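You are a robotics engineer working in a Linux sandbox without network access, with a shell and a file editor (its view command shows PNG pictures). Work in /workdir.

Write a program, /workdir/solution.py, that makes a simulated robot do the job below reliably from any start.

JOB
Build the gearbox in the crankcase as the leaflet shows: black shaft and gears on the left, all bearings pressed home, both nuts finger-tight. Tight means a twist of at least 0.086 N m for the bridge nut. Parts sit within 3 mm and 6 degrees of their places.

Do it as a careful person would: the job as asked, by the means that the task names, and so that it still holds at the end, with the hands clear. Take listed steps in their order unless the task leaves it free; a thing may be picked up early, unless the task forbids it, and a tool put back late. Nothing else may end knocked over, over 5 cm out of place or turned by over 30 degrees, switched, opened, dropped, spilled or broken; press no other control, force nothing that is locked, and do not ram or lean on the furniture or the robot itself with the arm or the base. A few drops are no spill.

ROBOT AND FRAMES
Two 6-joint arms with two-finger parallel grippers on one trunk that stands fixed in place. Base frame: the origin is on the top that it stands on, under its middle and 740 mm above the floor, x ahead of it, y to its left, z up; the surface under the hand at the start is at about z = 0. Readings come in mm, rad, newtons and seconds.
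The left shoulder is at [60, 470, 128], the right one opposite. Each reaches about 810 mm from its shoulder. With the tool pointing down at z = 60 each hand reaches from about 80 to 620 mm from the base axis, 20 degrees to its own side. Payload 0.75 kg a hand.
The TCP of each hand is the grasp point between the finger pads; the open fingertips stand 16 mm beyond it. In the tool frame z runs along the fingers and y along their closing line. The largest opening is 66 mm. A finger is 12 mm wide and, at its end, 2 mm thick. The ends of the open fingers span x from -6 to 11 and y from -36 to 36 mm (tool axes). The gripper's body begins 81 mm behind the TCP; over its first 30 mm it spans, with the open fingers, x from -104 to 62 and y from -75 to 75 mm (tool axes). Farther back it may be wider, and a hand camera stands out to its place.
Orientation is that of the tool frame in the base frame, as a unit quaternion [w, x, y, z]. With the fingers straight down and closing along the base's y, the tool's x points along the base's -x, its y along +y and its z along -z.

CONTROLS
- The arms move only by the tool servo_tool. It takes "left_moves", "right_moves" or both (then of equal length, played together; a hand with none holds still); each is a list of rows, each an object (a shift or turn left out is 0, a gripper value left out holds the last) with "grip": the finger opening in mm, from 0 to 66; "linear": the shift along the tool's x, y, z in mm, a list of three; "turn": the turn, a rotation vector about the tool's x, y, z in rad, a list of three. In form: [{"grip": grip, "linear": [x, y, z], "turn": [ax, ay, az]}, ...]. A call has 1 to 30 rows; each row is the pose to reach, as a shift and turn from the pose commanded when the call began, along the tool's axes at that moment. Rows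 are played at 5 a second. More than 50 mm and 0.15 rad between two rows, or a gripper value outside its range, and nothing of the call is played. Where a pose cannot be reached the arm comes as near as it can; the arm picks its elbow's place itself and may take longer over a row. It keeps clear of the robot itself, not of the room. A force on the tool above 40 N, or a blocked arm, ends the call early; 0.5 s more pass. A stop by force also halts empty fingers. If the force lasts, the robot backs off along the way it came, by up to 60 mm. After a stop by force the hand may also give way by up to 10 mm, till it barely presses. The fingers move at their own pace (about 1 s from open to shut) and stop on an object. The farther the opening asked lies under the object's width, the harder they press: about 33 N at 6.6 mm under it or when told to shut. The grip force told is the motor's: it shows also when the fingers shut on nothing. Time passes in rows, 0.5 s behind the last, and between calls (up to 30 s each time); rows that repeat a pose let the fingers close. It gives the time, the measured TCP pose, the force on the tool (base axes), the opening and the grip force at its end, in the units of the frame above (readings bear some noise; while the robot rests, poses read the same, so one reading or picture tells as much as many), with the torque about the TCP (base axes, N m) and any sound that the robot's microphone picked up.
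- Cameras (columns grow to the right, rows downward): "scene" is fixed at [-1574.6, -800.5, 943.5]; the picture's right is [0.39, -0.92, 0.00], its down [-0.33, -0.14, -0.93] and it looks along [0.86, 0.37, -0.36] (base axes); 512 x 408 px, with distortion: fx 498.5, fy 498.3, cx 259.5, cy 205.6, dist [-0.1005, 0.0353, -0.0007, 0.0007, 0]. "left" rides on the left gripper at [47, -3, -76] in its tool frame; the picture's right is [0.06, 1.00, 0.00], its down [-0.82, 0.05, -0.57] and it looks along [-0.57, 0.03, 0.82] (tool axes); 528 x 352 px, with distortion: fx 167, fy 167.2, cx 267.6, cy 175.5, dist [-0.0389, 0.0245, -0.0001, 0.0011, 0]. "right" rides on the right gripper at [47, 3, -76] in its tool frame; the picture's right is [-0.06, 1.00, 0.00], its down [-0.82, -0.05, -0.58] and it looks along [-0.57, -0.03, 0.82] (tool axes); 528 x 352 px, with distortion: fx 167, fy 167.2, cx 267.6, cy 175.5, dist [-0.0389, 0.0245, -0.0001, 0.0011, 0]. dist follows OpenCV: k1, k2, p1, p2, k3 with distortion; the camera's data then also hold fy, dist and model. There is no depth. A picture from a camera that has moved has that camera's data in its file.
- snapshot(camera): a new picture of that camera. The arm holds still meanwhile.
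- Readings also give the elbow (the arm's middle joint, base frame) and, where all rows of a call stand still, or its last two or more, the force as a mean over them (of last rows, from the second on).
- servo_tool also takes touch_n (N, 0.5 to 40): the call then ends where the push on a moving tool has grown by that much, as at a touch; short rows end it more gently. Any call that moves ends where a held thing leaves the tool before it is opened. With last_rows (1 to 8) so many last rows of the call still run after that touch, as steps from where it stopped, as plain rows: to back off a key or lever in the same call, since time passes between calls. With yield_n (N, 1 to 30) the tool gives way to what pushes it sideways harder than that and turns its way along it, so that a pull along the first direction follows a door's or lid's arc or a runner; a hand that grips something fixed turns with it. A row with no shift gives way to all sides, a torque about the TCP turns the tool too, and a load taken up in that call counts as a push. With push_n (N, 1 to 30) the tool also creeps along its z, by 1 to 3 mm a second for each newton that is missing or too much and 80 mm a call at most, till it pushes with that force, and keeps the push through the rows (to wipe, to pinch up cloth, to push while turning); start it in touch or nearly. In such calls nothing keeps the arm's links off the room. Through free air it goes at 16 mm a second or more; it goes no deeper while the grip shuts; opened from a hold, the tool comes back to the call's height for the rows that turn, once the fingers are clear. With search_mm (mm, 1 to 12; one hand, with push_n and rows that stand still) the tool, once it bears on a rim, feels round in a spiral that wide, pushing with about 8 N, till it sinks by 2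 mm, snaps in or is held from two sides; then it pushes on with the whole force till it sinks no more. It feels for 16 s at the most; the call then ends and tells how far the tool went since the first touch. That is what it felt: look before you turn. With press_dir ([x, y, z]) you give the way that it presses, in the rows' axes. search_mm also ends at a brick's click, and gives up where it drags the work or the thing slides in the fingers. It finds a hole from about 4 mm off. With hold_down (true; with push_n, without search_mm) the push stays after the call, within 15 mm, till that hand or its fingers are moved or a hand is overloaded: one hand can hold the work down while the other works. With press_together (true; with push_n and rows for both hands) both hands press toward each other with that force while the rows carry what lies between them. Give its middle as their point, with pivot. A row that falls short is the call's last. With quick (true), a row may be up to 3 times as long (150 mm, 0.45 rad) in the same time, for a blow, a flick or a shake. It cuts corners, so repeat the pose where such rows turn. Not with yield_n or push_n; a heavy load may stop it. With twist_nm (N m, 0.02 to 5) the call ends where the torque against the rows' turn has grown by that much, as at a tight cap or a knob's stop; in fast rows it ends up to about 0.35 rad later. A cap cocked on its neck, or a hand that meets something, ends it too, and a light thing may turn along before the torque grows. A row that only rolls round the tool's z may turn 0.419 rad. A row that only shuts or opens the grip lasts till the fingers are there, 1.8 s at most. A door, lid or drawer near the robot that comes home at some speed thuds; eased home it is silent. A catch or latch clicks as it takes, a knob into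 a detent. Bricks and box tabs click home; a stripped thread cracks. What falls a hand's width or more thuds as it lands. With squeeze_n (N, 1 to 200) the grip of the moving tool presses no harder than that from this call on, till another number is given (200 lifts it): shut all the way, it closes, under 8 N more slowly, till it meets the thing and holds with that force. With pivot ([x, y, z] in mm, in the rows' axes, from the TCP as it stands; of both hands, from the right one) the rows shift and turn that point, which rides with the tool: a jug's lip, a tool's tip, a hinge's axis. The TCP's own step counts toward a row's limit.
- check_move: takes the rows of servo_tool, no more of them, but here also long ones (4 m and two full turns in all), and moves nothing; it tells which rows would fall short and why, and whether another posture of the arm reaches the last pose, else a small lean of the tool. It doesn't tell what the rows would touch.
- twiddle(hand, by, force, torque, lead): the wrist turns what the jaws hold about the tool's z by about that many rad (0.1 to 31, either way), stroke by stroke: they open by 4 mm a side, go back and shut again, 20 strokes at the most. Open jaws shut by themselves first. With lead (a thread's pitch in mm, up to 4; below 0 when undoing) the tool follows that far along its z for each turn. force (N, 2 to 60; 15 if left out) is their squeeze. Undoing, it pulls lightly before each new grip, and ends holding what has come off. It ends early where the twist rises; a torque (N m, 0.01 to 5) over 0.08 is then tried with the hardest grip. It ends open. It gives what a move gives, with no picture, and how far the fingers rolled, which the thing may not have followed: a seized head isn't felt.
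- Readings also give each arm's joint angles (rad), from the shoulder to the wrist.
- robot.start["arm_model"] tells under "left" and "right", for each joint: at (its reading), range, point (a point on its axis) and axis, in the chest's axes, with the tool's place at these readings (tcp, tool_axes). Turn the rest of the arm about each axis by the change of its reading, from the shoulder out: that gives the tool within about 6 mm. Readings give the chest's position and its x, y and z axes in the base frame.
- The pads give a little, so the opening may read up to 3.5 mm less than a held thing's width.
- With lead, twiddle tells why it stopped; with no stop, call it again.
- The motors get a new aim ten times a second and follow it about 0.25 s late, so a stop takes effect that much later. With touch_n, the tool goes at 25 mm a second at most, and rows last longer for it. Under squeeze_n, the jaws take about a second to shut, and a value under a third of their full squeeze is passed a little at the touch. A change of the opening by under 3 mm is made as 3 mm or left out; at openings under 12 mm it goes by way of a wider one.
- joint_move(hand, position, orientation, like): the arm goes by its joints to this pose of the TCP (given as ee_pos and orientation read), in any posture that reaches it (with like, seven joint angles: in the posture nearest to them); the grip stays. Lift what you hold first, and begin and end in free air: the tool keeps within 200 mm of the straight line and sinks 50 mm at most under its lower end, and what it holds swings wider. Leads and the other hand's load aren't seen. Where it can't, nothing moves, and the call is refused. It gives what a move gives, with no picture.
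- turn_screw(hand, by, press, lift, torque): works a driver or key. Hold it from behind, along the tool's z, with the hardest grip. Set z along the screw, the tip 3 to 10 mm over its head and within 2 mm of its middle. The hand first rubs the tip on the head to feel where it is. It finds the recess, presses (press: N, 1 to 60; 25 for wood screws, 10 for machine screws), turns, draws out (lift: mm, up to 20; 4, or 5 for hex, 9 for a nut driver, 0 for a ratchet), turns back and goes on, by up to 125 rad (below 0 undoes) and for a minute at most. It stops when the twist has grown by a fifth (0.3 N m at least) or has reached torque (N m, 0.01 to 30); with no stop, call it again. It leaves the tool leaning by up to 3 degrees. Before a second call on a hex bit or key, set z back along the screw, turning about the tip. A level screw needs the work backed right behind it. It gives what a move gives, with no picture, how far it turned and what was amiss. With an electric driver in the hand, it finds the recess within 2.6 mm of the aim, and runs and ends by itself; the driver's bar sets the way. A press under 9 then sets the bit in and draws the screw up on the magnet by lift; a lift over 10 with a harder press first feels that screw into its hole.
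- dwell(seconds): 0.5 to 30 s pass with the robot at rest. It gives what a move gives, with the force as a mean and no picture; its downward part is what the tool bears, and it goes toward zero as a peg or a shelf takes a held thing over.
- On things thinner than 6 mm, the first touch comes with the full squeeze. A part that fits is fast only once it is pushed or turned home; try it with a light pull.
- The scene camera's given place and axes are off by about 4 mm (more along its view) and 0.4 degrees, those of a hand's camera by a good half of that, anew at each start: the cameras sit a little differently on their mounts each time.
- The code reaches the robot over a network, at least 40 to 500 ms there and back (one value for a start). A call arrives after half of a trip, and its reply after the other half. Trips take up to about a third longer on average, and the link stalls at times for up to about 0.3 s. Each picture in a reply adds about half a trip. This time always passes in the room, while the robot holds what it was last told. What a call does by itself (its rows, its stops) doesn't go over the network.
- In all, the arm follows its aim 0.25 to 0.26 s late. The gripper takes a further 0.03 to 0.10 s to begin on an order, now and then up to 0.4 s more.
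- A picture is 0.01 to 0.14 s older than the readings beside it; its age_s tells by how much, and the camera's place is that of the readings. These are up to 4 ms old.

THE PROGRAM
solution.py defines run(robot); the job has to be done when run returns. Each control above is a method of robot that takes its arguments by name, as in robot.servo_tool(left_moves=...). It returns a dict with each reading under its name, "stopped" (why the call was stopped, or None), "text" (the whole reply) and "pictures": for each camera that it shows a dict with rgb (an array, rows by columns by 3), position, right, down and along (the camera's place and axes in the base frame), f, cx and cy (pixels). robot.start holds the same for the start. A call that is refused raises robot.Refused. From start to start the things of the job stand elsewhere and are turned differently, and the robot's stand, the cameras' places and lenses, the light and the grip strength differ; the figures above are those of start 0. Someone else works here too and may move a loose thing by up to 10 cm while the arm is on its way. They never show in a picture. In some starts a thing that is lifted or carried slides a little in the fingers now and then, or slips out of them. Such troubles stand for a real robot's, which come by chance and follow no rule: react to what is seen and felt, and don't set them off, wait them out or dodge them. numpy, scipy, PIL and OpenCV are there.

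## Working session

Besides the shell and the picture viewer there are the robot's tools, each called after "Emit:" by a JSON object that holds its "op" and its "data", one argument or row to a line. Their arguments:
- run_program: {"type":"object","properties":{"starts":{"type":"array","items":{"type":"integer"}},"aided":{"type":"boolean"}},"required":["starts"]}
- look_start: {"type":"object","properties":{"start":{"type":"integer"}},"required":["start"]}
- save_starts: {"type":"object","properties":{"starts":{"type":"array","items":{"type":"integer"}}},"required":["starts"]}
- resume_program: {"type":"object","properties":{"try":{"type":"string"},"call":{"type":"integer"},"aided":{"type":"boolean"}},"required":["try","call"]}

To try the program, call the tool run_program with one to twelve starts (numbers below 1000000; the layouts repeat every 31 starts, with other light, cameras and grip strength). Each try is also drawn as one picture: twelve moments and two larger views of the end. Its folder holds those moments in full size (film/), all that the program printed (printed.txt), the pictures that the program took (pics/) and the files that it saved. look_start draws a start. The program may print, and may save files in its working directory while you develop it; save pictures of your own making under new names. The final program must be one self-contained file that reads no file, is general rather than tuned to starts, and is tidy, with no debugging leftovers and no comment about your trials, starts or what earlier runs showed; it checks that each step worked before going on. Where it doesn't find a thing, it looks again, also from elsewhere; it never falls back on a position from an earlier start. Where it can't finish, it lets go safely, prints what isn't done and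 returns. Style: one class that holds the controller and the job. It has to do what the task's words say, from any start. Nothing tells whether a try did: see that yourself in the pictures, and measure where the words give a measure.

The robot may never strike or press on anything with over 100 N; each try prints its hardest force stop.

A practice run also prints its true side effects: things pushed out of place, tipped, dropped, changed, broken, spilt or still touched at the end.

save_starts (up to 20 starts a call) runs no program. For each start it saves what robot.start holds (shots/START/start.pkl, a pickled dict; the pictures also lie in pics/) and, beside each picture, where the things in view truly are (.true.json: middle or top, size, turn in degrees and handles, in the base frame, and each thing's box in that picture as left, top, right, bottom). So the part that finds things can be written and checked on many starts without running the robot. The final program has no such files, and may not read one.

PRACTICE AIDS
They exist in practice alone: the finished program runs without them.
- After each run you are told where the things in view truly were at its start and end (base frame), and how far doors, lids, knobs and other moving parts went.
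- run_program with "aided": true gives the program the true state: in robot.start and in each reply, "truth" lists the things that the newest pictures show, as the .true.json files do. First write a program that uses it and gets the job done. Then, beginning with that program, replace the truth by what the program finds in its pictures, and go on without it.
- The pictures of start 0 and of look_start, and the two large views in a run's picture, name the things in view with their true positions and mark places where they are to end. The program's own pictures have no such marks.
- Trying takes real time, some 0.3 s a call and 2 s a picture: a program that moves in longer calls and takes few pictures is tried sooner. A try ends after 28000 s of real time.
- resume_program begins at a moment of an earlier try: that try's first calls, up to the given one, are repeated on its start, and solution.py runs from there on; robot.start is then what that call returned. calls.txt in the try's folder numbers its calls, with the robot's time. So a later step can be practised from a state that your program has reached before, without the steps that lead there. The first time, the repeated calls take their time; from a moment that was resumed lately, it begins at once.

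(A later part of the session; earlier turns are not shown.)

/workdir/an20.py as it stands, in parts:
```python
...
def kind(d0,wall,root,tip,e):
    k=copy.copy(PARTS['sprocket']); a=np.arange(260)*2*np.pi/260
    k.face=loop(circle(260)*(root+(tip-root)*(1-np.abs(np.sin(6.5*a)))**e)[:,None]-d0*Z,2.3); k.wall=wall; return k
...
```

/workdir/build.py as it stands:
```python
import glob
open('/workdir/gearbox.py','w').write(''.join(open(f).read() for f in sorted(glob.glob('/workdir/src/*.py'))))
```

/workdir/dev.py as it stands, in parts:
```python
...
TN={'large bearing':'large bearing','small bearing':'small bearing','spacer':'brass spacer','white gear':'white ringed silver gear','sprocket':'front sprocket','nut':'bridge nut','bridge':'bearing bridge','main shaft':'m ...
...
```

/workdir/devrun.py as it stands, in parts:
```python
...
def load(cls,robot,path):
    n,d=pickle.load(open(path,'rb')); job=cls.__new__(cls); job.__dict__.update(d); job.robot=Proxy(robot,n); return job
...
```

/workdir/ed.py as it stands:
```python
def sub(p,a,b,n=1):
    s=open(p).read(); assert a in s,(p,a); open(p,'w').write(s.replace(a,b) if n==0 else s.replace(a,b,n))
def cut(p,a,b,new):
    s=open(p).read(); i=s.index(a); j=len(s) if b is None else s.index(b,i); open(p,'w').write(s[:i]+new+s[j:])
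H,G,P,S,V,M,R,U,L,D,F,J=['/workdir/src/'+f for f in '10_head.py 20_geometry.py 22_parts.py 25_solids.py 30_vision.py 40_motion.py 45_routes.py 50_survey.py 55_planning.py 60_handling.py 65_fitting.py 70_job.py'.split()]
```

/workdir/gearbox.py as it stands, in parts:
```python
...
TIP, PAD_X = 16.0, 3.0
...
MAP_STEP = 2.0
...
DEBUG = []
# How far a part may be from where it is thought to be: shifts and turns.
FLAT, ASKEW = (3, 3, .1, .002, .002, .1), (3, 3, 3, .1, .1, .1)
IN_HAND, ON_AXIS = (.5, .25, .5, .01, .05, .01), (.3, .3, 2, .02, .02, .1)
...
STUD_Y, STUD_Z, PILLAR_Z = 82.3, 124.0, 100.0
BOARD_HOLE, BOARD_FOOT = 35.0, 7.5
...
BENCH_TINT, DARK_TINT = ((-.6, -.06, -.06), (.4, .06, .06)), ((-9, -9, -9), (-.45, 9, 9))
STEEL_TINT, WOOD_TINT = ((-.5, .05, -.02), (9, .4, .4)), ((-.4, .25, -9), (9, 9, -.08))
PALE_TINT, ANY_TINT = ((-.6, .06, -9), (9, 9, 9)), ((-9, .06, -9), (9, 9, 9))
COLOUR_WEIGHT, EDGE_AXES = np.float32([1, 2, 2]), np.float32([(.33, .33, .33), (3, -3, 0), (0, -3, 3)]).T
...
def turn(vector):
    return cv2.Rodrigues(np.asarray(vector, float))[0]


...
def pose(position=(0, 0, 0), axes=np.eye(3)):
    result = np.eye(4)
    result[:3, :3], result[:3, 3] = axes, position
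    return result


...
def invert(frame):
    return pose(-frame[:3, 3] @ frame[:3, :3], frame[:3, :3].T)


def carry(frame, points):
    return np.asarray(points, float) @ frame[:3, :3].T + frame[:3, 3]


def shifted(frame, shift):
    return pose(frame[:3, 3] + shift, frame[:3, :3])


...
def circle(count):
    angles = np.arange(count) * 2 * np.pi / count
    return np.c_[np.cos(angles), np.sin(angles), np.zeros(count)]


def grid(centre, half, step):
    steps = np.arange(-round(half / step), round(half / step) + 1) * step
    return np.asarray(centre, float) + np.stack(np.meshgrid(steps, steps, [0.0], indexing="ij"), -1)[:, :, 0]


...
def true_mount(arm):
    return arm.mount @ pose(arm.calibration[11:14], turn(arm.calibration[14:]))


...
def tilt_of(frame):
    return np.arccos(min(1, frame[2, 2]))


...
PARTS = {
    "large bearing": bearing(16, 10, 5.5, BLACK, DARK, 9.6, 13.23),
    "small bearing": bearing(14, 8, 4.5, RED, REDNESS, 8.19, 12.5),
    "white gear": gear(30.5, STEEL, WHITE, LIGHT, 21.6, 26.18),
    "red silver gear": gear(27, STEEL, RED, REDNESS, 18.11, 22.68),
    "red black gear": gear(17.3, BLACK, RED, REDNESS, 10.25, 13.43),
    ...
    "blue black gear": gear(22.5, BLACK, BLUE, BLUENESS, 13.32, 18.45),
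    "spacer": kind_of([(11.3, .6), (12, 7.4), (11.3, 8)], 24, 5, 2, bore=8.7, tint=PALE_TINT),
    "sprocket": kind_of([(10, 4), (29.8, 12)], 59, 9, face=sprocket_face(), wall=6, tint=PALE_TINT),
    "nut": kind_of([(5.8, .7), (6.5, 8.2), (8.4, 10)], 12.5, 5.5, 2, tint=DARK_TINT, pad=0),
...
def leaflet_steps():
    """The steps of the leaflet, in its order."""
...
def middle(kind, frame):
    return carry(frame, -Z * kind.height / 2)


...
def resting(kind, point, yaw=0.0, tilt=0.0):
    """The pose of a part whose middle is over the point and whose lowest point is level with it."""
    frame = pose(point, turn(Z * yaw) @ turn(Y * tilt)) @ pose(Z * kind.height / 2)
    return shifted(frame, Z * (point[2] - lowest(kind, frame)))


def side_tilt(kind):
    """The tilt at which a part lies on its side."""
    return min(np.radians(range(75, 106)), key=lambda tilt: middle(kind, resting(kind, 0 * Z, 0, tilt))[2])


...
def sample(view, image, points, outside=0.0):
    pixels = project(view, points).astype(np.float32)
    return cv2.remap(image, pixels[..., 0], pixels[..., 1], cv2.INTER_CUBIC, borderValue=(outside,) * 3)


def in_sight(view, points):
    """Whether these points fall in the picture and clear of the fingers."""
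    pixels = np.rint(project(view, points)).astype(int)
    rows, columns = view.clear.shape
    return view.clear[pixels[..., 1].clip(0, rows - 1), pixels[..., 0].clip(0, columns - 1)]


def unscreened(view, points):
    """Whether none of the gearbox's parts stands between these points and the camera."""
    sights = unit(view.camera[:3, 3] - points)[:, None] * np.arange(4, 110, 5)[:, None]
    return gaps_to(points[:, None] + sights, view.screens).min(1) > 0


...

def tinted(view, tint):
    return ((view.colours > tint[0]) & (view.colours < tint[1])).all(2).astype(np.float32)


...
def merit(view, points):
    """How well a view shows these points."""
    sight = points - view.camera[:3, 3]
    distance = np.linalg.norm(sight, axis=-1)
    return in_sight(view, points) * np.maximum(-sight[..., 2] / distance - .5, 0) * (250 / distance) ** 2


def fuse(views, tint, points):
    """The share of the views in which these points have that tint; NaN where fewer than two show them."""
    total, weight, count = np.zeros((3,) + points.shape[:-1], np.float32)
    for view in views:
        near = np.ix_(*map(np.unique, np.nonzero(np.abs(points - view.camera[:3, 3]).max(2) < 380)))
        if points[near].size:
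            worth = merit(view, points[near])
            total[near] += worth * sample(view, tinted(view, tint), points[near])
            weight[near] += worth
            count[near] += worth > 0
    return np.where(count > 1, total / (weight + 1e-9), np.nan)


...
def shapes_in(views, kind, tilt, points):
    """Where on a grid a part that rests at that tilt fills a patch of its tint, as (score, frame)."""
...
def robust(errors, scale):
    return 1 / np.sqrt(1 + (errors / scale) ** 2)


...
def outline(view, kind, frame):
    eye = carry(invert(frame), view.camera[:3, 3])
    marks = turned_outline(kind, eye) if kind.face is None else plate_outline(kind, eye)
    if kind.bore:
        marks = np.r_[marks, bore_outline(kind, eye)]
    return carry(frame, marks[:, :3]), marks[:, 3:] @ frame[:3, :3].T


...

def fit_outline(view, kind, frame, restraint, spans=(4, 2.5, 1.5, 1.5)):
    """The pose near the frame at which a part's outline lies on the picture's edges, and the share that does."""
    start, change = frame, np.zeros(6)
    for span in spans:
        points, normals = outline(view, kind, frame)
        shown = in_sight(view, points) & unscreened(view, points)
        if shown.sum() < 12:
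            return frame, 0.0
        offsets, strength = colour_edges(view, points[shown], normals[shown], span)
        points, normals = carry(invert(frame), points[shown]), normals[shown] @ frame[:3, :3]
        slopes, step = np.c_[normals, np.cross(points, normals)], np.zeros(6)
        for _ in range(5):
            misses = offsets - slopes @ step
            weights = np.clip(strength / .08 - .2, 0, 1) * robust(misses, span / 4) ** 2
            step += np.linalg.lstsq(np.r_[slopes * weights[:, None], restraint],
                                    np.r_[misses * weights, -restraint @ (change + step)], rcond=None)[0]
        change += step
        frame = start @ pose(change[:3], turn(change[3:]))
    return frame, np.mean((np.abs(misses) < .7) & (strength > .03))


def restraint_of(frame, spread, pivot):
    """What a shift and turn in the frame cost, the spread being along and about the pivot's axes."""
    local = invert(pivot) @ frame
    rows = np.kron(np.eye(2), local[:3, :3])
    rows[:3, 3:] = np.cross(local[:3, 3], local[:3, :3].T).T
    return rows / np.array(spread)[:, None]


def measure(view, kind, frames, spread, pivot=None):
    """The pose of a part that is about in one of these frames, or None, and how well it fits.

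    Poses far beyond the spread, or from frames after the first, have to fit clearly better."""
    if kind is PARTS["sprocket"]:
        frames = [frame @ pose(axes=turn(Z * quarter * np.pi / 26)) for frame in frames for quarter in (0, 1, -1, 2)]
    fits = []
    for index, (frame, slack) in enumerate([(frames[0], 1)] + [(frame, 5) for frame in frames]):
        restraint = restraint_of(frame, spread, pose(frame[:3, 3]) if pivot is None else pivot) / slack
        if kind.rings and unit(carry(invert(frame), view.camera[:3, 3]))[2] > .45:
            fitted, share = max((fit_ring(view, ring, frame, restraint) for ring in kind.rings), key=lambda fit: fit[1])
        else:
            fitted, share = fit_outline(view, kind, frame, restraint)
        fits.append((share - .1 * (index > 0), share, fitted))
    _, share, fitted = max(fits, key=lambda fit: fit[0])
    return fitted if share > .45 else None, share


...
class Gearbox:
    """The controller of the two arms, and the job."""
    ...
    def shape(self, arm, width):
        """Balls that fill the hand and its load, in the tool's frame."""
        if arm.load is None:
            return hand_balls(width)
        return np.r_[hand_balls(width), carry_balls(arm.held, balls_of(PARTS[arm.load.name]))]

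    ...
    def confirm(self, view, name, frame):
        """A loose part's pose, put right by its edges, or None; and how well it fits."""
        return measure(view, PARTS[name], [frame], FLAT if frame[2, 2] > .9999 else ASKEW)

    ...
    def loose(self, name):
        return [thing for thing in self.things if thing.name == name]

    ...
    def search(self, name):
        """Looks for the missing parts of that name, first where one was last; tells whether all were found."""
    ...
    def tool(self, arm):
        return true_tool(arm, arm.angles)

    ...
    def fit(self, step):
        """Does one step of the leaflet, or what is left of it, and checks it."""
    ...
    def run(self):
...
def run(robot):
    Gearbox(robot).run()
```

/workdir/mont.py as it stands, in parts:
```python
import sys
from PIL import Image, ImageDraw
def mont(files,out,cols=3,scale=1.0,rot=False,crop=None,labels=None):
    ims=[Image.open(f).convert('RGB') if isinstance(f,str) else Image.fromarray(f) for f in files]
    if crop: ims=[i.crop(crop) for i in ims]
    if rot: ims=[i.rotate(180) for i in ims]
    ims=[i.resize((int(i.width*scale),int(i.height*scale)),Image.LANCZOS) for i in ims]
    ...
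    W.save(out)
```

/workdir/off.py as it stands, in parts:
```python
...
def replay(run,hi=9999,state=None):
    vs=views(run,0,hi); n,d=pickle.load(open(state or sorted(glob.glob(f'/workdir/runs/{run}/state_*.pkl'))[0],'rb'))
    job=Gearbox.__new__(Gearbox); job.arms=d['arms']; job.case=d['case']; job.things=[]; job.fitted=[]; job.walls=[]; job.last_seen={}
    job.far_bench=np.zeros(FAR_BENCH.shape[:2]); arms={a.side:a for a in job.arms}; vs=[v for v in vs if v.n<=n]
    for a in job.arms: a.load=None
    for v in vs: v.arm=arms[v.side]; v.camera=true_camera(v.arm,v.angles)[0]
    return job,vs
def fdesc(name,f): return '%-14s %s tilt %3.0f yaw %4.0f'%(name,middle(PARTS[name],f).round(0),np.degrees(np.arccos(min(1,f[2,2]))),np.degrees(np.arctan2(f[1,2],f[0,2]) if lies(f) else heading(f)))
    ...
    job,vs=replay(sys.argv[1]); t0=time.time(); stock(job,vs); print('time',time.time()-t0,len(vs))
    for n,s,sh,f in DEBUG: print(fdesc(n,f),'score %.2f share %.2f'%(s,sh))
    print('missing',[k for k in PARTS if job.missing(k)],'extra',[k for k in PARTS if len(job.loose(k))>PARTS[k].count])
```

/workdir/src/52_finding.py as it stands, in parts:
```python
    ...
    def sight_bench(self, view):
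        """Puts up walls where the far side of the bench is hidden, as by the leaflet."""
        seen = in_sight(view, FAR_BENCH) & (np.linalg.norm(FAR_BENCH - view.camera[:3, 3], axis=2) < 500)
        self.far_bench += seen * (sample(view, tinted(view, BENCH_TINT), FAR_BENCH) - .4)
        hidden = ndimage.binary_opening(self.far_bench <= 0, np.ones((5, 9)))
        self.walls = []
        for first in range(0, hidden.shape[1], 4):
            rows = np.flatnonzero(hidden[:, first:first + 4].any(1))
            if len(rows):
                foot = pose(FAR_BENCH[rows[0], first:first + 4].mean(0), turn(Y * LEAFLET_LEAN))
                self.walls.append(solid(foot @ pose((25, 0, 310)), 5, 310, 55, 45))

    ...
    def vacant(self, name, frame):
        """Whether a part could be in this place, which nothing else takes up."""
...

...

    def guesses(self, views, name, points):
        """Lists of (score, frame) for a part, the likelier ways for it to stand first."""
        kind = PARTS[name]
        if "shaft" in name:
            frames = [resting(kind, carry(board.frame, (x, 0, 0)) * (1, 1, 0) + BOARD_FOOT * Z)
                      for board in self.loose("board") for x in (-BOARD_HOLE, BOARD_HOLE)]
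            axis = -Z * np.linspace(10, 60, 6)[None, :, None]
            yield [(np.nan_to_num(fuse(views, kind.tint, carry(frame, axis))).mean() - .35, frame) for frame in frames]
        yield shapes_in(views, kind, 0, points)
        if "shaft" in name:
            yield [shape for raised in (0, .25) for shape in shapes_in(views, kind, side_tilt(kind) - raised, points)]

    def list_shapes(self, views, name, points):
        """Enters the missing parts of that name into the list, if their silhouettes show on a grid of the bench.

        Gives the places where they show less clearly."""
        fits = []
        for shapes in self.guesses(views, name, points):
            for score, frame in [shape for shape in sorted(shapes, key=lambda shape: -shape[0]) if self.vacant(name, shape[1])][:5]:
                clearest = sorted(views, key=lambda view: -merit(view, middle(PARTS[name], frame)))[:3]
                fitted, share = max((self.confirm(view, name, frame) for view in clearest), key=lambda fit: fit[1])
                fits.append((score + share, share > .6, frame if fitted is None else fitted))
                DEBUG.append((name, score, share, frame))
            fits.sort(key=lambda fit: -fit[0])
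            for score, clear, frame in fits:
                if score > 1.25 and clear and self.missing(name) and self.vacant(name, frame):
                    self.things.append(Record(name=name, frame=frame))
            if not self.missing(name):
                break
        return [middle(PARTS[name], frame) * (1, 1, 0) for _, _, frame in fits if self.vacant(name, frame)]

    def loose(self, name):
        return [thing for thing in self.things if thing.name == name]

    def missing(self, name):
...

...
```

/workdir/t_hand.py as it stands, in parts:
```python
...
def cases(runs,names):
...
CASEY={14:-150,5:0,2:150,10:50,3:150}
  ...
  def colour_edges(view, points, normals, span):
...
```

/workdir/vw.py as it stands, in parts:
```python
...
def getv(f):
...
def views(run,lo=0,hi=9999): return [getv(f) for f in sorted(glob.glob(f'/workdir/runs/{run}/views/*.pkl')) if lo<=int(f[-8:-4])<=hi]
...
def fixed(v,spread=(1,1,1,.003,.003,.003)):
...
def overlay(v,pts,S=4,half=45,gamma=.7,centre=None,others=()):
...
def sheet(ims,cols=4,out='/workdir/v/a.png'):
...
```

View /workdir/v/a.png

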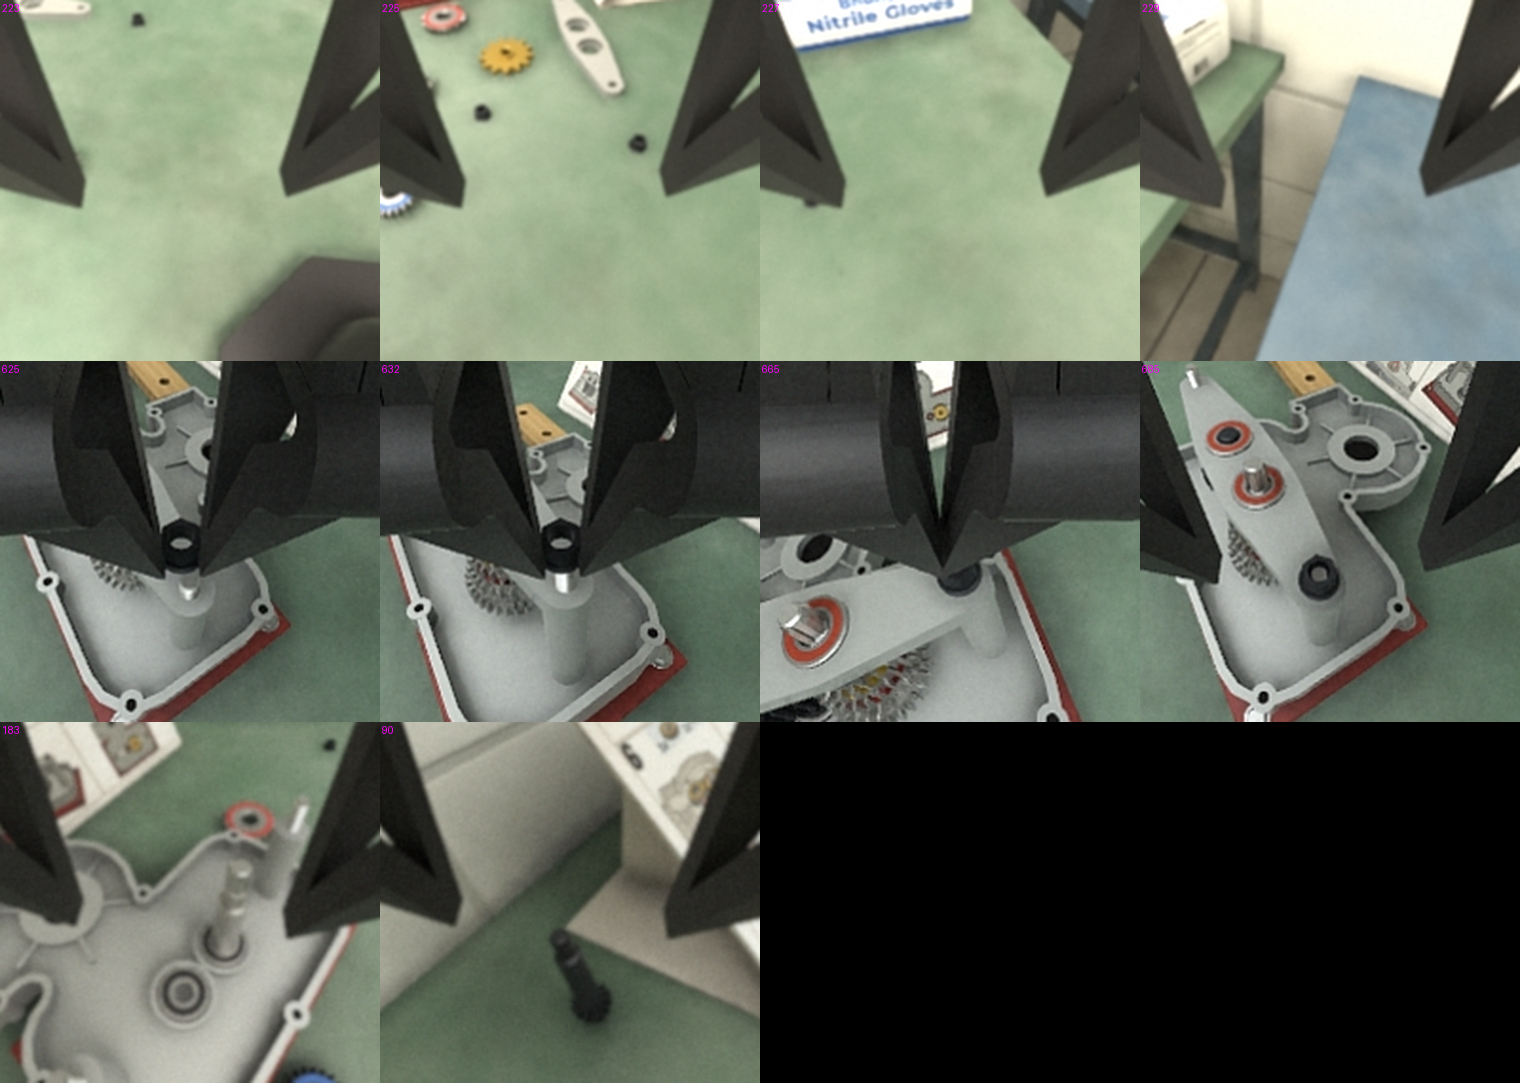

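```bash
cd /workdir; cat > t_good.py <<'EOF'
"""goodness of outline fits: true against false"""
from t_hand import *
def stats(v,k,f,span):
    P,Nn=outline(v,k,f); ok=in_sight(v,P)&unscreened(v,P)
    if ok.sum()<12: return None
    return colour_edges(v,P[ok],Nn[ok],span)
METS={'old':lambda o,s:np.mean((abs(o)<.7)&(s>.03)),'s.06':lambda o,s:np.mean((abs(o)<.6)&(s>.06)),'s.1':lambda o,s:np.mean((abs(o)<.6)&(s>.1)),'soft':lambda o,s:np.mean(np.clip(s/.1-.3,0,1)*np.exp(-(o/.7)**2))}
R={}
def add(key,v,k,f):
    row=[]
    for span in(1.5,2.5):
        st=stats(v,k,f,span)
        if st is None: return
        row+=[m(*st) for m in METS.values()]
    R.setdefault(key,[]).append(row)
steps=leaflet_steps()
for run in('044_start10','044_start2','043_start5','043_start14'):
  y0=CASEY[int(run.split('start')[1])]
  fs=sorted(glob.glob(f'/workdir/runs/{run}/views/*.pkl'))
  for fn in fs[45:]:
    d=pickle.load(open(fn,'rb'))
    if np.linalg.norm((d['camera']-d['case'])[:2,3])>170 or d['arm'].load: continue
    v=getv(fn)
    if fixed(v)<2: continue
    for st in steps:
      k=PARTS[st.name]
      if k.rings: continue
      f=v.case@st.place; c=middle(k,st.place)+(276.2,y0,0)
      if not in_sight(v,middle(k,f)) or v.camera[2,3]<f[2,3]+60: continue
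      there=any(TN[st.name] in t['name'] and np.linalg.norm(t['centre']-c)<4 for t in v.truth)
      away=[t for t in v.truth if TN[st.name] in t['name'] and np.linalg.norm(t['centre']-c)>60]
      later=any(TN[n] in t['name'] and t['centre'][2]>45 for t in v.truth for n in {'output shaft':['white gear'],'main shaft':['red black gear'],'spacer':['bridge']}.get(st.name,[]))
      if (there and not later) or len(away)>=k.count:
        g,sh=measure(v,k,[shifted(f,Z*u) for u in(0,4,8)],ON_AXIS); add((st.name,'site',there),v,k,f if g is None else g)
for v in cases(['044_start10','044_start2','043_start5','043_start14'],[n for n in PARTS if not PARTS[n].rings]):
    k=PARTS[v.name]; pads=v.tool@pose((k.pad,0,TIP)); f=shifted(v.f0,carry(invert(v.toworld),v.t['centre'])-middle(k,v.f0))
    add((v.name,'hand',True),v,k,fit_outline(v,k,f,restraint_of(f,IN_HAND,pads))[0])
    for sw in(.25,-.25):
        g=pads@pose(axes=turn(Y*sw))@invert(pads)@f; g=fit_outline(v,k,g,restraint_of(g,IN_HAND,pads)/5)[0]
        if abs(np.degrees(tilt_of(g))-v.t['tilt'])>5: add((v.name,'hand',False),v,k,g)
print(list(METS))
for key in sorted(R): x=np.array(R[key]); print('%-32s %3d'%(key,len(x)),np.percentile(x,10 if key[2] else 90,axis=0),np.median(x,0))
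EOF
python3 t_good.py; rm -f log.txt
```

```text
['old', 's.06', 's.1', 'soft']
('bridge', 'hand', False)          4 [0.5 0.4 0.3 0.3 0.3 0.3 0.3 0.3] [0.4 0.3 0.3 0.3 0.3 0.3 0.2 0.3]
('bridge', 'hand', True)           2 [0.9 0.9 0.8 0.7 0.9 0.8 0.8 0.7] [0.9 0.9 0.9 0.8 0.9 0.9 0.9 0.8]
('bridge', 'site', False)        150 [0.5 0.3 0.2 0.2 0.4 0.2 0.2 0.2] [0.4 0.2 0.1 0.2 0.3 0.2 0.1 0.1]
('bridge', 'site', True)          30 [0.6 0.5 0.5 0.5 0.4 0.4 0.4 0.4] [0.6 0.6 0.6 0.6 0.5 0.5 0.5 0.5]
('main shaft', 'hand', False)     21 [0.7 0.7 0.7 0.6 0.7 0.6 0.6 0.6] [0.6 0.5 0.5 0.5 0.5 0.5 0.5 0.5]
('main shaft', 'hand', True)      12 [0.4 0.3 0.3 0.3 0.3 0.3 0.3 0.3] [0.7 0.7 0.7 0.6 0.6 0.6 0.6 0.6]
('main shaft', 'site', False)     87 [0.6 0.5 0.4 0.4 0.5 0.4 0.4 0.4] [0.5 0.4 0.3 0.3 0.4 0.3 0.3 0.3]
('main shaft', 'site', True)      37 [0.7 0.6 0.6 0.6 0.7 0.6 0.6 0.6] [0.8 0.8 0.7 0.7 0.8 0.7 0.7 0.7]
('nut', 'site', False)            57 [0.6 0.4 0.3 0.3 0.4 0.3 0.3 0.3] [0.4 0.2 0.1 0.2 0.3 0.2 0.1 0.2]
('output shaft', 'hand', False)   22 [0.8 0.7 0.6 0.6 0.7 0.7 0.6 0.6] [0.6 0.5 0.5 0.5 0.6 0.5 0.4 0.4]
('output shaft', 'hand', True)    11 [0.8 0.6 0.5 0.5 0.7 0.6 0.5 0.5] [0.8 0.8 0.7 0.7 0.8 0.7 0.7 0.6]
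('output shaft', 'site', True)     8 [0.7 0.5 0.4 0.4 0.6 0.5 0.4 0.4] [0.7 0.6 0.5 0.5 0.7 0.5 0.4 0.5]
('spacer', 'hand', False)          3 [0.9 0.9 0.9 0.8 0.8 0.8 0.8 0.8] [0.7 0.7 0.7 0.6 0.7 0.7 0.7 0.6]
('spacer', 'hand', True)          17 [0.6 0.6 0.6 0.6 0.7 0.6 0.6 0.5] [0.9 0.8 0.8 0.7 0.8 0.8 0.8 0.7]
('spacer', 'site', False)         52 [0.6 0.5 0.4 0.4 0.4 0.4 0.4 0.3] [0.5 0.4 0.3 0.3 0.3 0.3 0.2 0.3]
('spacer', 'site', True)          14 [0.6 0.5 0.5 0.5 0.4 0.4 0.4 0.4] [0.7 0.6 0.6 0.6 0.6 0.6 0.6 0.5]
('sprocket', 'site', False)      167 [0.5 0.3 0.3 0.3 0.4 0.3 0.2 0.2] [0.5 0.2 0.2 0.2 0.3 0.2 0.1 0.2]
```

```bash
cd /workdir; cat > t.py <<'EOF'
from off import *
for run in ('044_start3','044_start2','044_start10','043_start5','043_start14'):
  job,vs=replay(run); n,d=pickle.load(open(sorted(glob.glob(f'/workdir/runs/{run}/state_*.pkl'))[1],'rb'))
  for name in('output shaft','spacer','sprocket','bridge'):
    k=PARTS[name]; C=[]
    for th in [t for t in d['things'] if t.name==name]:
      for v in sorted(vs,key=lambda v:-merit(v,middle(k,th.frame)))[:4]:
        f,sh=job.confirm(v,name,th.frame)
        if f is None: continue
        P,N=outline(v,k,f); I=P-1.5*N; I=I[in_sight(v,I)]
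        if name=='bridge': I=I[:70]
        C.append(sample(v,v.colours,I[None])[0])
    if C: C=np.vstack(C); print(run[4:],'%-12s'%name,len(C),*[np.percentile(C[:,i],(10,50,90)) for i in range(3)])
job,vs=replay('044_start3'); p=np.array([408,274,60.]); best=sorted(vs,key=lambda v:-merit(v,p))[:4]
f=resting(PARTS['output shaft'],np.array([406.8,274.5,7.5]))
sheet([overlay(v,outline(v,PARTS['output shaft'],f)[0][::3],S=3,half=60,gamma=1) for v in best])
EOF
python3 t.py; grep "board\|output" runs/044_start3/log.txt | head
```

```text
start3 spacer       446 [-0.37 -0.04  0.35] [0.13 0.25 0.29] [-0.49 -0.39 -0.16]
start3 sprocket     368 [-0.6  -0.28 -0.02] [0.04 0.11 0.2 ] [-0.32 -0.15 -0.05]
start3 bridge       280 [-0.55  0.    0.37] [0.02 0.06 0.11] [0.01 0.03 0.1 ]
start2 output shaft 403 [-0.09  0.09  0.28] [0.09 0.16 0.24] [-0.1   0.    0.07]
start2 spacer       520 [-0.32 -0.09  0.08] [0.21 0.25 0.29] [-0.49 -0.39 -0.3 ]
start2 sprocket     390 [-0.81 -0.31 -0.  ] [0.05 0.1  0.19] [-0.36 -0.15 -0.04]
start2 bridge       280 [-0.25 -0.07  0.17] [0.02 0.05 0.11] [0.01 0.04 0.1 ]
start10 output shaft 382 [-0.05  0.13  0.44] [0.1  0.16 0.25] [-0.1   0.01  0.07]
start10 spacer       572 [-0.69 -0.03  0.48] [0.13 0.23 0.27] [-0.54 -0.37 -0.13]
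start10 sprocket     396 [-0.74 -0.38 -0.15] [0.04 0.08 0.16] [-0.27 -0.1  -0.04]
start10 bridge       210 [-0.28 -0.04  0.43] [0.01 0.06 0.12] [0.01 0.04 0.1 ]
start5 output shaft 447 [-0.14  0.11  0.34] [0.11 0.15 0.24] [-0.08  0.03  0.08]
start5 spacer       595 [-0.93 -0.08  0.35] [0.16 0.25 0.27] [-0.65 -0.39 -0.27]
start5 sprocket     397 [-0.55 -0.25  0.02] [0.08 0.14 0.23] [-0.35 -0.16 -0.07]
start5 bridge       280 [-0.1   0.07  0.45] [0.04 0.08 0.12] [0.03 0.07 0.1 ]
start14 output shaft 385 [-0.21 -0.01  0.35] [0.08 0.15 0.23] [-0.12 -0.    0.08]
start14 spacer       651 [-0.88 -0.18  0.11] [0.14 0.21 0.27] [-0.65 -0.37 -0.17]
start14 sprocket     400 [-0.64 -0.31 -0.1 ] [0.05 0.1  0.17] [-0.23 -0.11 -0.04]
86 t=209 EXPLORED cpu 62 case [279.8 148.4   0. ] missing ['yellow silver gear', 'output shaft']
     board [409.8 316.3   8. ] tilt 0 yaw 86
198 STATE ('clear_fallen', 'output shaft', -21) t=606
198 t=606 BEGIN clear_fallen output shaft -21
198 t=606 OK clear_fallen output shaft -21 cpu 0 
```

View /workdir/v/a.png

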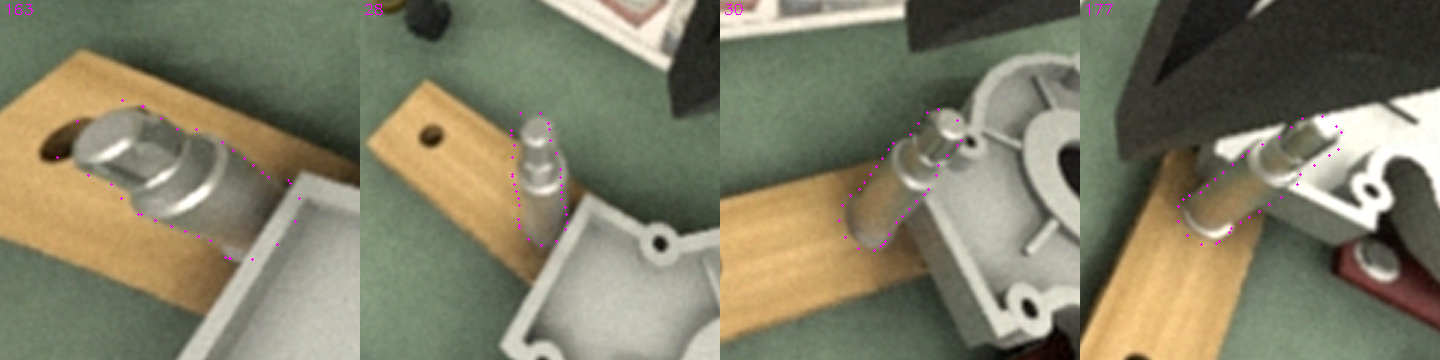

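```bash
cd /workdir; cat > t.py <<'EOF'
from off import *
import re
n,d=pickle.load(open(sorted(glob.glob(f'/workdir/runs/044_start2/state_*.pkl'))[1],'rb'))
job=Gearbox.__new__(Gearbox); job.__dict__.update(d)
print([fdesc(t.name,t.frame) for t in job.loose('main shaft')])
fb=job.far_bench
for i in range(0,25,2): print(FAR_BENCH[i,0,0],''.join('#' if x<0 else '?' if x==0 else '.' for x in fb[i]))
print([tuple(np.round(carry(invert(np.r_[w[:12].reshape(3,4),[[0,0,0,1]]]),(-25,0,-155))[:2]).astype(int).tolist()) for w in job.walls])
for run in('044_start10','044_start2','044_start3'):
  for l in open(f'runs/{run}/log.txt'):
    m=re.search(r'held \[(.*?)\] \[(.*?)\]',l)
    if m and (np.abs(np.array(m[1].split(),float)).max()>1.4 or np.abs(np.array(m[2].split(),float)).max()>3): print(run[4:],l.strip()[:150])
EOF
python3 t.py
```

```text
['main shaft     [592. 392.  10.] tilt  95 yaw  -23']
470.0 ################...................................####..........##########################################.....................................
490.0 ################.....................................####.......###########################################.....................................
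510.0 ################.......................................#.......############################################.....................................
530.0 ################...............................................############################################.....................................
550.0 ################.................................................##########################################.....................................
570.0 ################.............................................#...##########################################....##........................???....
590.0 ????############......####################.......................##########################################...####.........................????.
610.0 ??##############.....########################....................##########################################...##.............................???
630.0 ?###############......#######################....................##########################################.....#.............................??
650.0 ################......########################...................##########################################.....................................
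670.0 ################......#########################.....................????????##########################..........................................
690.0 ################......#########################...................????????????########################..........#...............................
710.0 ################......#####################..##.................????????????????#####################..........##...............................
[(470, -700), (470, -660), (470, -620), (470, -580), (590, -500), (590, -460), (590, -420), (590, -380), (590, -340), (590, -300), (610, -260), (470, -60), (470, -20), (470, 20), (470, 60), (470, 100), (470, 140), (470, 180), (470, 220), (470, 260), (470, 300), (470, 340)]
start10 123 t=309   held [ 0.4  0.  -0.2] [ 0.  -4.9 -0. ] mid [ -0.5 -21.4  52.6] [([345.0, 212.0, 5.0], 0, -71.0), ([275.0, 29.0, 53.0], 4, -68.0)]
start10 357 t=666   held [2.4 0.9 1.2] [ 0.2  0.1 -0.1] mid [ -0.  -20.8 137.9] [([276.0, 29.0, 138.0], 1, -154.0)]
start10 521 t=934   held [ 0.9  0.9 -1.5] [-0.1  0.1 -0.1] mid [-122.3  -87.2   43.7] [([153.0, -35.0, 42.0], 1, -81.0)]
start10 572 t=1018   held [ 0.1 -0.1 -0.1] [-0.  -4.6  0. ] mid [  1.1 -20.9 113.5] [([292.0, 371.0, 4.0], 0, -73.0)]
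start10 625 t=1101   held [-2.7  0.4 -0.2] [ 0.1 14.1 -0. ] mid [  0.6 -78.  147.5] []
start2 224 t=430   held [4.1 0.4 2.6] [ 0.4 -3.7  0. ] mid [ -3.4 -16.8 145.3] [([272.0, 133.0, 146.0], 3, -122.0)]
start3 353 t=1058   held [ 0.2 -0.  -0.1] [-0.1 -4.   0. ] mid [ -0.  -20.8  40.8] [([276.0, 129.0, 41.0], 5, 25.0)]
```

```bash
cd /workdir; python3 - <<'EOF'
from ed import *
N='/workdir/src/52_finding.py'
sub(V,"""    return frame, np.mean((np.abs(misses) < .7) & (strength > .03))""","""    inside = carry(frame, points - 2 * normals)[None]
    filled = tinted(sample(view, view.colours, inside), kind.tint).mean()
    return frame, np.mean((np.abs(misses) < .6) & (strength > .06)) * min(1, .3 + filled)""")
sub(V,"""def tinted(view, tint):
    return ((view.colours > tint[0]) & (view.colours < tint[1])).all(2).astype(np.float32)""","""def tinted(colours, tint):
    return ((colours > tint[0]) & (colours < tint[1])).all(2).astype(np.float32)""")
sub(V,"tinted(view, tint), points[near]","tinted(view.colours, tint), points[near]")
sub(N,"tinted(view, BENCH_TINT)","tinted(view.colours, BENCH_TINT)")
sub(V,"fits.append((share - .1 * (index > 0), share, fitted))","fits.append((share - .1 * min(index, 2), share, fitted))")
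sub(V,"return fitted if share > .45 else None, share","return fitted if share > .42 else None, share")
sub(H,"PALE_TINT, ANY_TINT = ((-.6, .06, -9), (9, 9, 9)), ((-9, .06, -9), (9, 9, 9))","PALE_TINT, BRASS_TINT = ((-.6, .06, -9), (9, 9, 9)), ((-.8, .05, -9), (9, 9, .03))\nANY_TINT = (-9, 9)")
sub(P,"bore=8.7, tint=PALE_TINT","bore=8.7, tint=BRASS_TINT")
sub(P,"wall=6, tint=PALE_TINT","wall=6, tint=BRASS_TINT")
EOF
python3 build.py; cat > t.py <<'EOF'
from off import *
job,vs=replay('044_start2'); vs=[v for v in vs if v.n>84]; print([(v.n,v.camera[:3,3].round()) for v in vs])
k=PARTS['main shaft']
for m in(2,3):
  job.things=[]; DEBUG.clear(); job.list_shapes(vs[:m],'main shaft',grid((570,400,0),260,MAP_STEP))
  for n,s,sh,f in DEBUG: print(m,fdesc(n,f),'score %.2f share %.2f'%(s,sh))
f=resting(k,np.array([566,404,0.])); ims=[]
for v in vs:
    g,sh=job.confirm(v,'main shaft',f); print(sh,None if g is None else fdesc('main shaft',g)); ims.append(overlay(v,outline(v,k,f if g is None else g)[0],S=4,half=45))
sheet(ims)
EOF
python3 t.py
```

```text
[]Traceback (most recent call last):
  File "/workdir/t.py", line 10, in <module>
    sheet(ims)
    ~~~~~^^^^^
  File "/workdir/vw.py", line 30, in sheet
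    ims=list(ims); ims+=[np.zeros_like(ims[0])]*(-len(ims)%cols)
                                       ~~~^^^
IndexError: list index out of range
```

View /workdir/v/a.png

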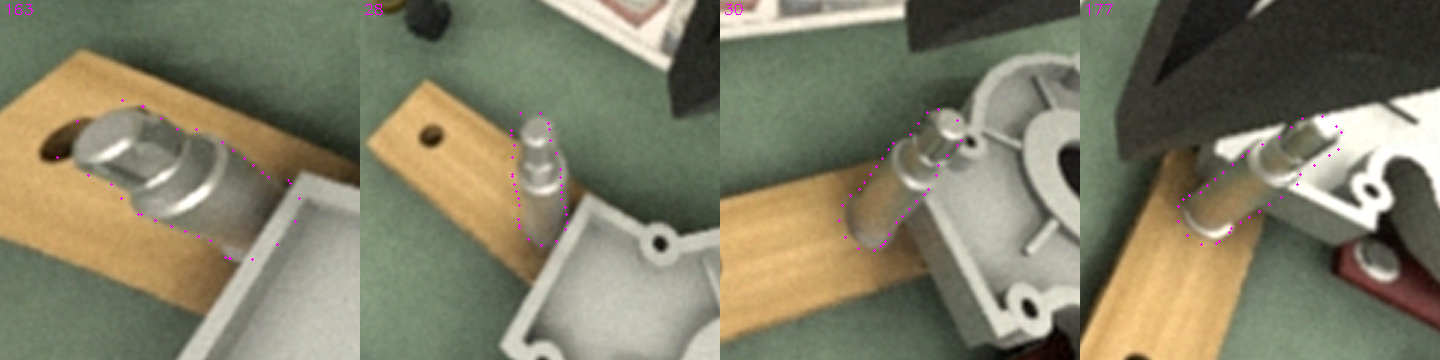

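```bash
cd /workdir; grep -A6 "nut \[" runs/044_start2/log.txt | sed -n 2,8p | cut -c1-120; sed -i 's/^job,vs=replay(.044_start2.); vs=.*print/job,_=replay("044_start2"); vs=views("044_start2",85,90); print/' t.py; python3 t.py
```

```text
     nut [ 324.8 -350.4    5. ] tilt 0 yaw 0
84 STATE ('clear_fallen', 'output shaft', -21) t=204
84 t=204 BEGIN clear_fallen output shaft -21
84 t=204 OK clear_fallen output shaft -21 cpu 0 
88 t=242   look_at [594.3 408.6   0. ] left
90 t=248   look_at [594.3 408.6   0. ] left
90 STATE ('clear_fallen', 'main shaft', 21) t=248
[(88, array([371., 397., 192.])), (90, array([445., 458., 203.]))]
2 main shaft     [560. 404.  42.] tilt   0 yaw    0 score 0.58 share 0.54
2 main shaft     [592. 390.  11.] tilt  97 yaw  -23 score 0.72 share 0.49
2 main shaft     [591. 390.  11.] tilt  97 yaw  -30 score 0.63 share 0.38
2 main shaft     [591. 392.  11.] tilt  97 yaw  -15 score 0.59 share 0.51
2 main shaft     [587. 392.  11.] tilt  97 yaw  158 score 0.53 share 0.27
2 main shaft     [593. 390.  17.] tilt  83 yaw  -23 score 0.52 share 0.34
3 main shaft     [560. 404.  42.] tilt   0 yaw    0 score 0.58 share 0.54
3 main shaft     [592. 390.  11.] tilt  97 yaw  -23 score 0.72 share 0.49
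3 main shaft     [591. 390.  11.] tilt  97 yaw  -30 score 0.63 share 0.38
3 main shaft     [591. 392.  11.] tilt  97 yaw  -15 score 0.59 share 0.51
3 main shaft     [587. 392.  11.] tilt  97 yaw  158 score 0.53 share 0.27
3 main shaft     [593. 390.  17.] tilt  83 yaw  -23 score 0.52 share 0.34
0.5717451697901675 main shaft     [566. 401.  41.] tilt   0 yaw   -0
0.545956285283117 main shaft     [566. 401.  41.] tilt   0 yaw    0
```

View /workdir/v/a.png

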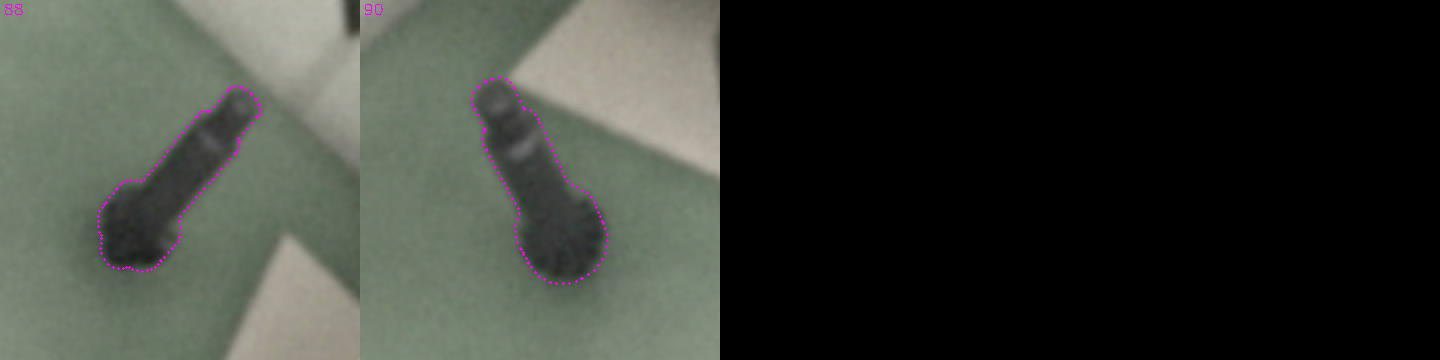

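```bash
cd /workdir; python3 - <<'EOF'
from ed import *
N='/workdir/src/52_finding.py'
cut(V,"def fit_outline","def restraint_of",'''def fit_outline(view, kind, frame, restraint, spans=(4, 2.5, 1.5, 1.5)):
    """The pose near the frame at which a part's outline lies on the picture's edges, and the share that does."""
    start, change = frame, np.zeros(6)
    grain = max(1, np.linalg.norm(middle(kind, frame) - view.camera[:3, 3]) / 130)
    for span in spans:
        points, normals = outline(view, kind, frame)
        shown = in_sight(view, points) & unscreened(view, points)
        if shown.sum() < 12:
            return frame, 0.0
        offsets, strength = colour_edges(view, points[shown], normals[shown] * grain, span)
        points, normals = carry(invert(frame), points[shown]), normals[shown] @ frame[:3, :3]
        slopes, step = np.c_[normals, np.cross(points, normals)] / grain, np.zeros(6)
        for _ in range(5):
            misses = offsets - slopes @ step
            weights = np.clip(strength / .08 - .2, 0, 1) * robust(misses, span / 4) ** 2
            step += np.linalg.lstsq(np.r_[slopes * weights[:, None], restraint],
                                    np.r_[misses * weights, -restraint @ (change + step)], rcond=None)[0]
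        change += step
        frame = start @ pose(change[:3], turn(change[3:]))
    filled = tinted(sample(view, view.colours, carry(frame, points - 2 * normals)[None]), kind.tint).mean()
    return frame, np.mean((np.abs(misses) < .6) & (strength > .06)) * min(1, .3 + filled)


''')
cut(N,"    def list_shapes","    def loose",'''    def agreement(self, views, name, frame):
        """A part's pose, put right in the view that fits best, and how well a second view bears it out."""
        kind = PARTS[name]
        clearest = sorted(views, key=lambda view: -merit(view, middle(kind, frame)))[:4]
        fitted, _ = max((self.confirm(view, name, frame) for view in clearest), key=lambda fit: fit[1])
        if fitted is None:
            return frame, 0.0
        return fitted, np.mean(sorted(measure(view, kind, [fitted], SAME)[1] for view in clearest)[-2:])

    def list_shapes(self, views, name, points):
        """Enters the missing parts of that name into the list, if their silhouettes show on a grid of the bench.

        Gives the places where they show less clearly."""
        fits = []
        for sure, shapes in self.guesses(views, name, points):
            for score, frame in [shape for shape in sorted(shapes, key=lambda shape: -shape[0]) if self.vacant(name, shape[1])][:6]:
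                frame, share = self.agreement(views, name, frame)
                fits.append((share + score / 2, frame))
                DEBUG.append((name, score, share, frame))
            fits.sort(key=lambda fit: -fit[0])
            for score, frame in fits:
                if score > sure and self.missing(name) and self.vacant(name, frame):
                    self.things.append(Record(name=name, frame=frame))
            if not self.missing(name):
                break
        return [middle(PARTS[name], frame) * (1, 1, 0) for _, frame in fits if self.vacant(name, frame)]

''')
cut(N,"    def guesses","    def agreement",'''    def guesses(self, views, name, points):
        """Lists of (score, frame) for a part, the likelier ways for it to stand first, each with the fit that settles it."""
        kind = PARTS[name]
        if "shaft" in name:
            frames = [resting(kind, carry(board.frame, (x + slip, 0, 0)) * (1, 1, 0) + BOARD_FOOT * Z)
                      for board in self.loose("board") for x in (-BOARD_HOLE, BOARD_HOLE) for slip in (0, -7, 7)]
            axis = -Z * np.linspace(10, 60, 6)[None, :, None]
            yield 1.05, [(np.nan_to_num(fuse(views, kind.tint, carry(frame, axis))).mean() - .35, frame) for frame in frames]
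            yield 1.05, shapes_in(views, kind, 0, points)
            yield .9, [shape for raised in (0, .25) for shape in shapes_in(views, kind, side_tilt(kind) - raised, points)]
        else:
            yield 1.0, shapes_in(views, kind, 0, points)

''')
sub(H,"FLAT, ASKEW = (3, 3, .1, .002, .002, .1), (3, 3, 3, .1, .1, .1)","FLAT, ASKEW, SAME = (3, 3, .1, .002, .002, .1), (3, 3, 3, .1, .1, .1), (.2, .2, .1, .002, .002, .003)")
EOF
python3 build.py; python3 t.py | grep -v "^3"; cat > t2.py <<'EOF'
from vw import *
k=PARTS['nut']; ims=[]
vs=views('044_start10',616,655); print([v.n for v in vs])
for v in vs[:3]+views('044_start10',685,685):
    fixed(v); tool=v.camera@invert(true_mount(v.arm))
    if v.arm.load: f=tool@(vs[1].arm.held)
    elif v.n<680: f=measure(v,k,[resting(k,np.array([342.7,-203.8,0]))],FLAT)[0]
    else: f=v.case@pose((0,-STUD_Y,127))
    ims.append(overlay(v,outline(v,k,f)[0],S=9,half=21,gamma=.55,others=[(carry(f,circle(16)*4),(0,255,0))]))
sheet(ims)
EOF
python3 t2.py
```

```text
[(88, array([371., 397., 192.])), (90, array([445., 458., 203.]))]
2 main shaft     [567. 401.  41.] tilt   0 yaw   -0 score 0.58 share 0.71
2 main shaft     [592. 390.  12.] tilt  99 yaw  -22 score 0.72 share 0.46
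2 main shaft     [590. 388.  12.] tilt  99 yaw  -28 score 0.63 share 0.43
2 main shaft     [591. 391.  12.] tilt  99 yaw  -20 score 0.59 share 0.51
2 main shaft     [587. 392.  11.] tilt  97 yaw  158 score 0.53 share 0.00
2 main shaft     [593. 390.  18.] tilt  84 yaw  -22 score 0.52 share 0.35
2 main shaft     [592. 401.  13.] tilt  98 yaw   -0 score 0.51 share 0.44
0.7077562338427493 main shaft     [567. 401.  41.] tilt   0 yaw    0
0.662307624769683 main shaft     [565. 401.  41.] tilt   0 yaw   -0
[618, 625, 632, 639, 647, 655]
```

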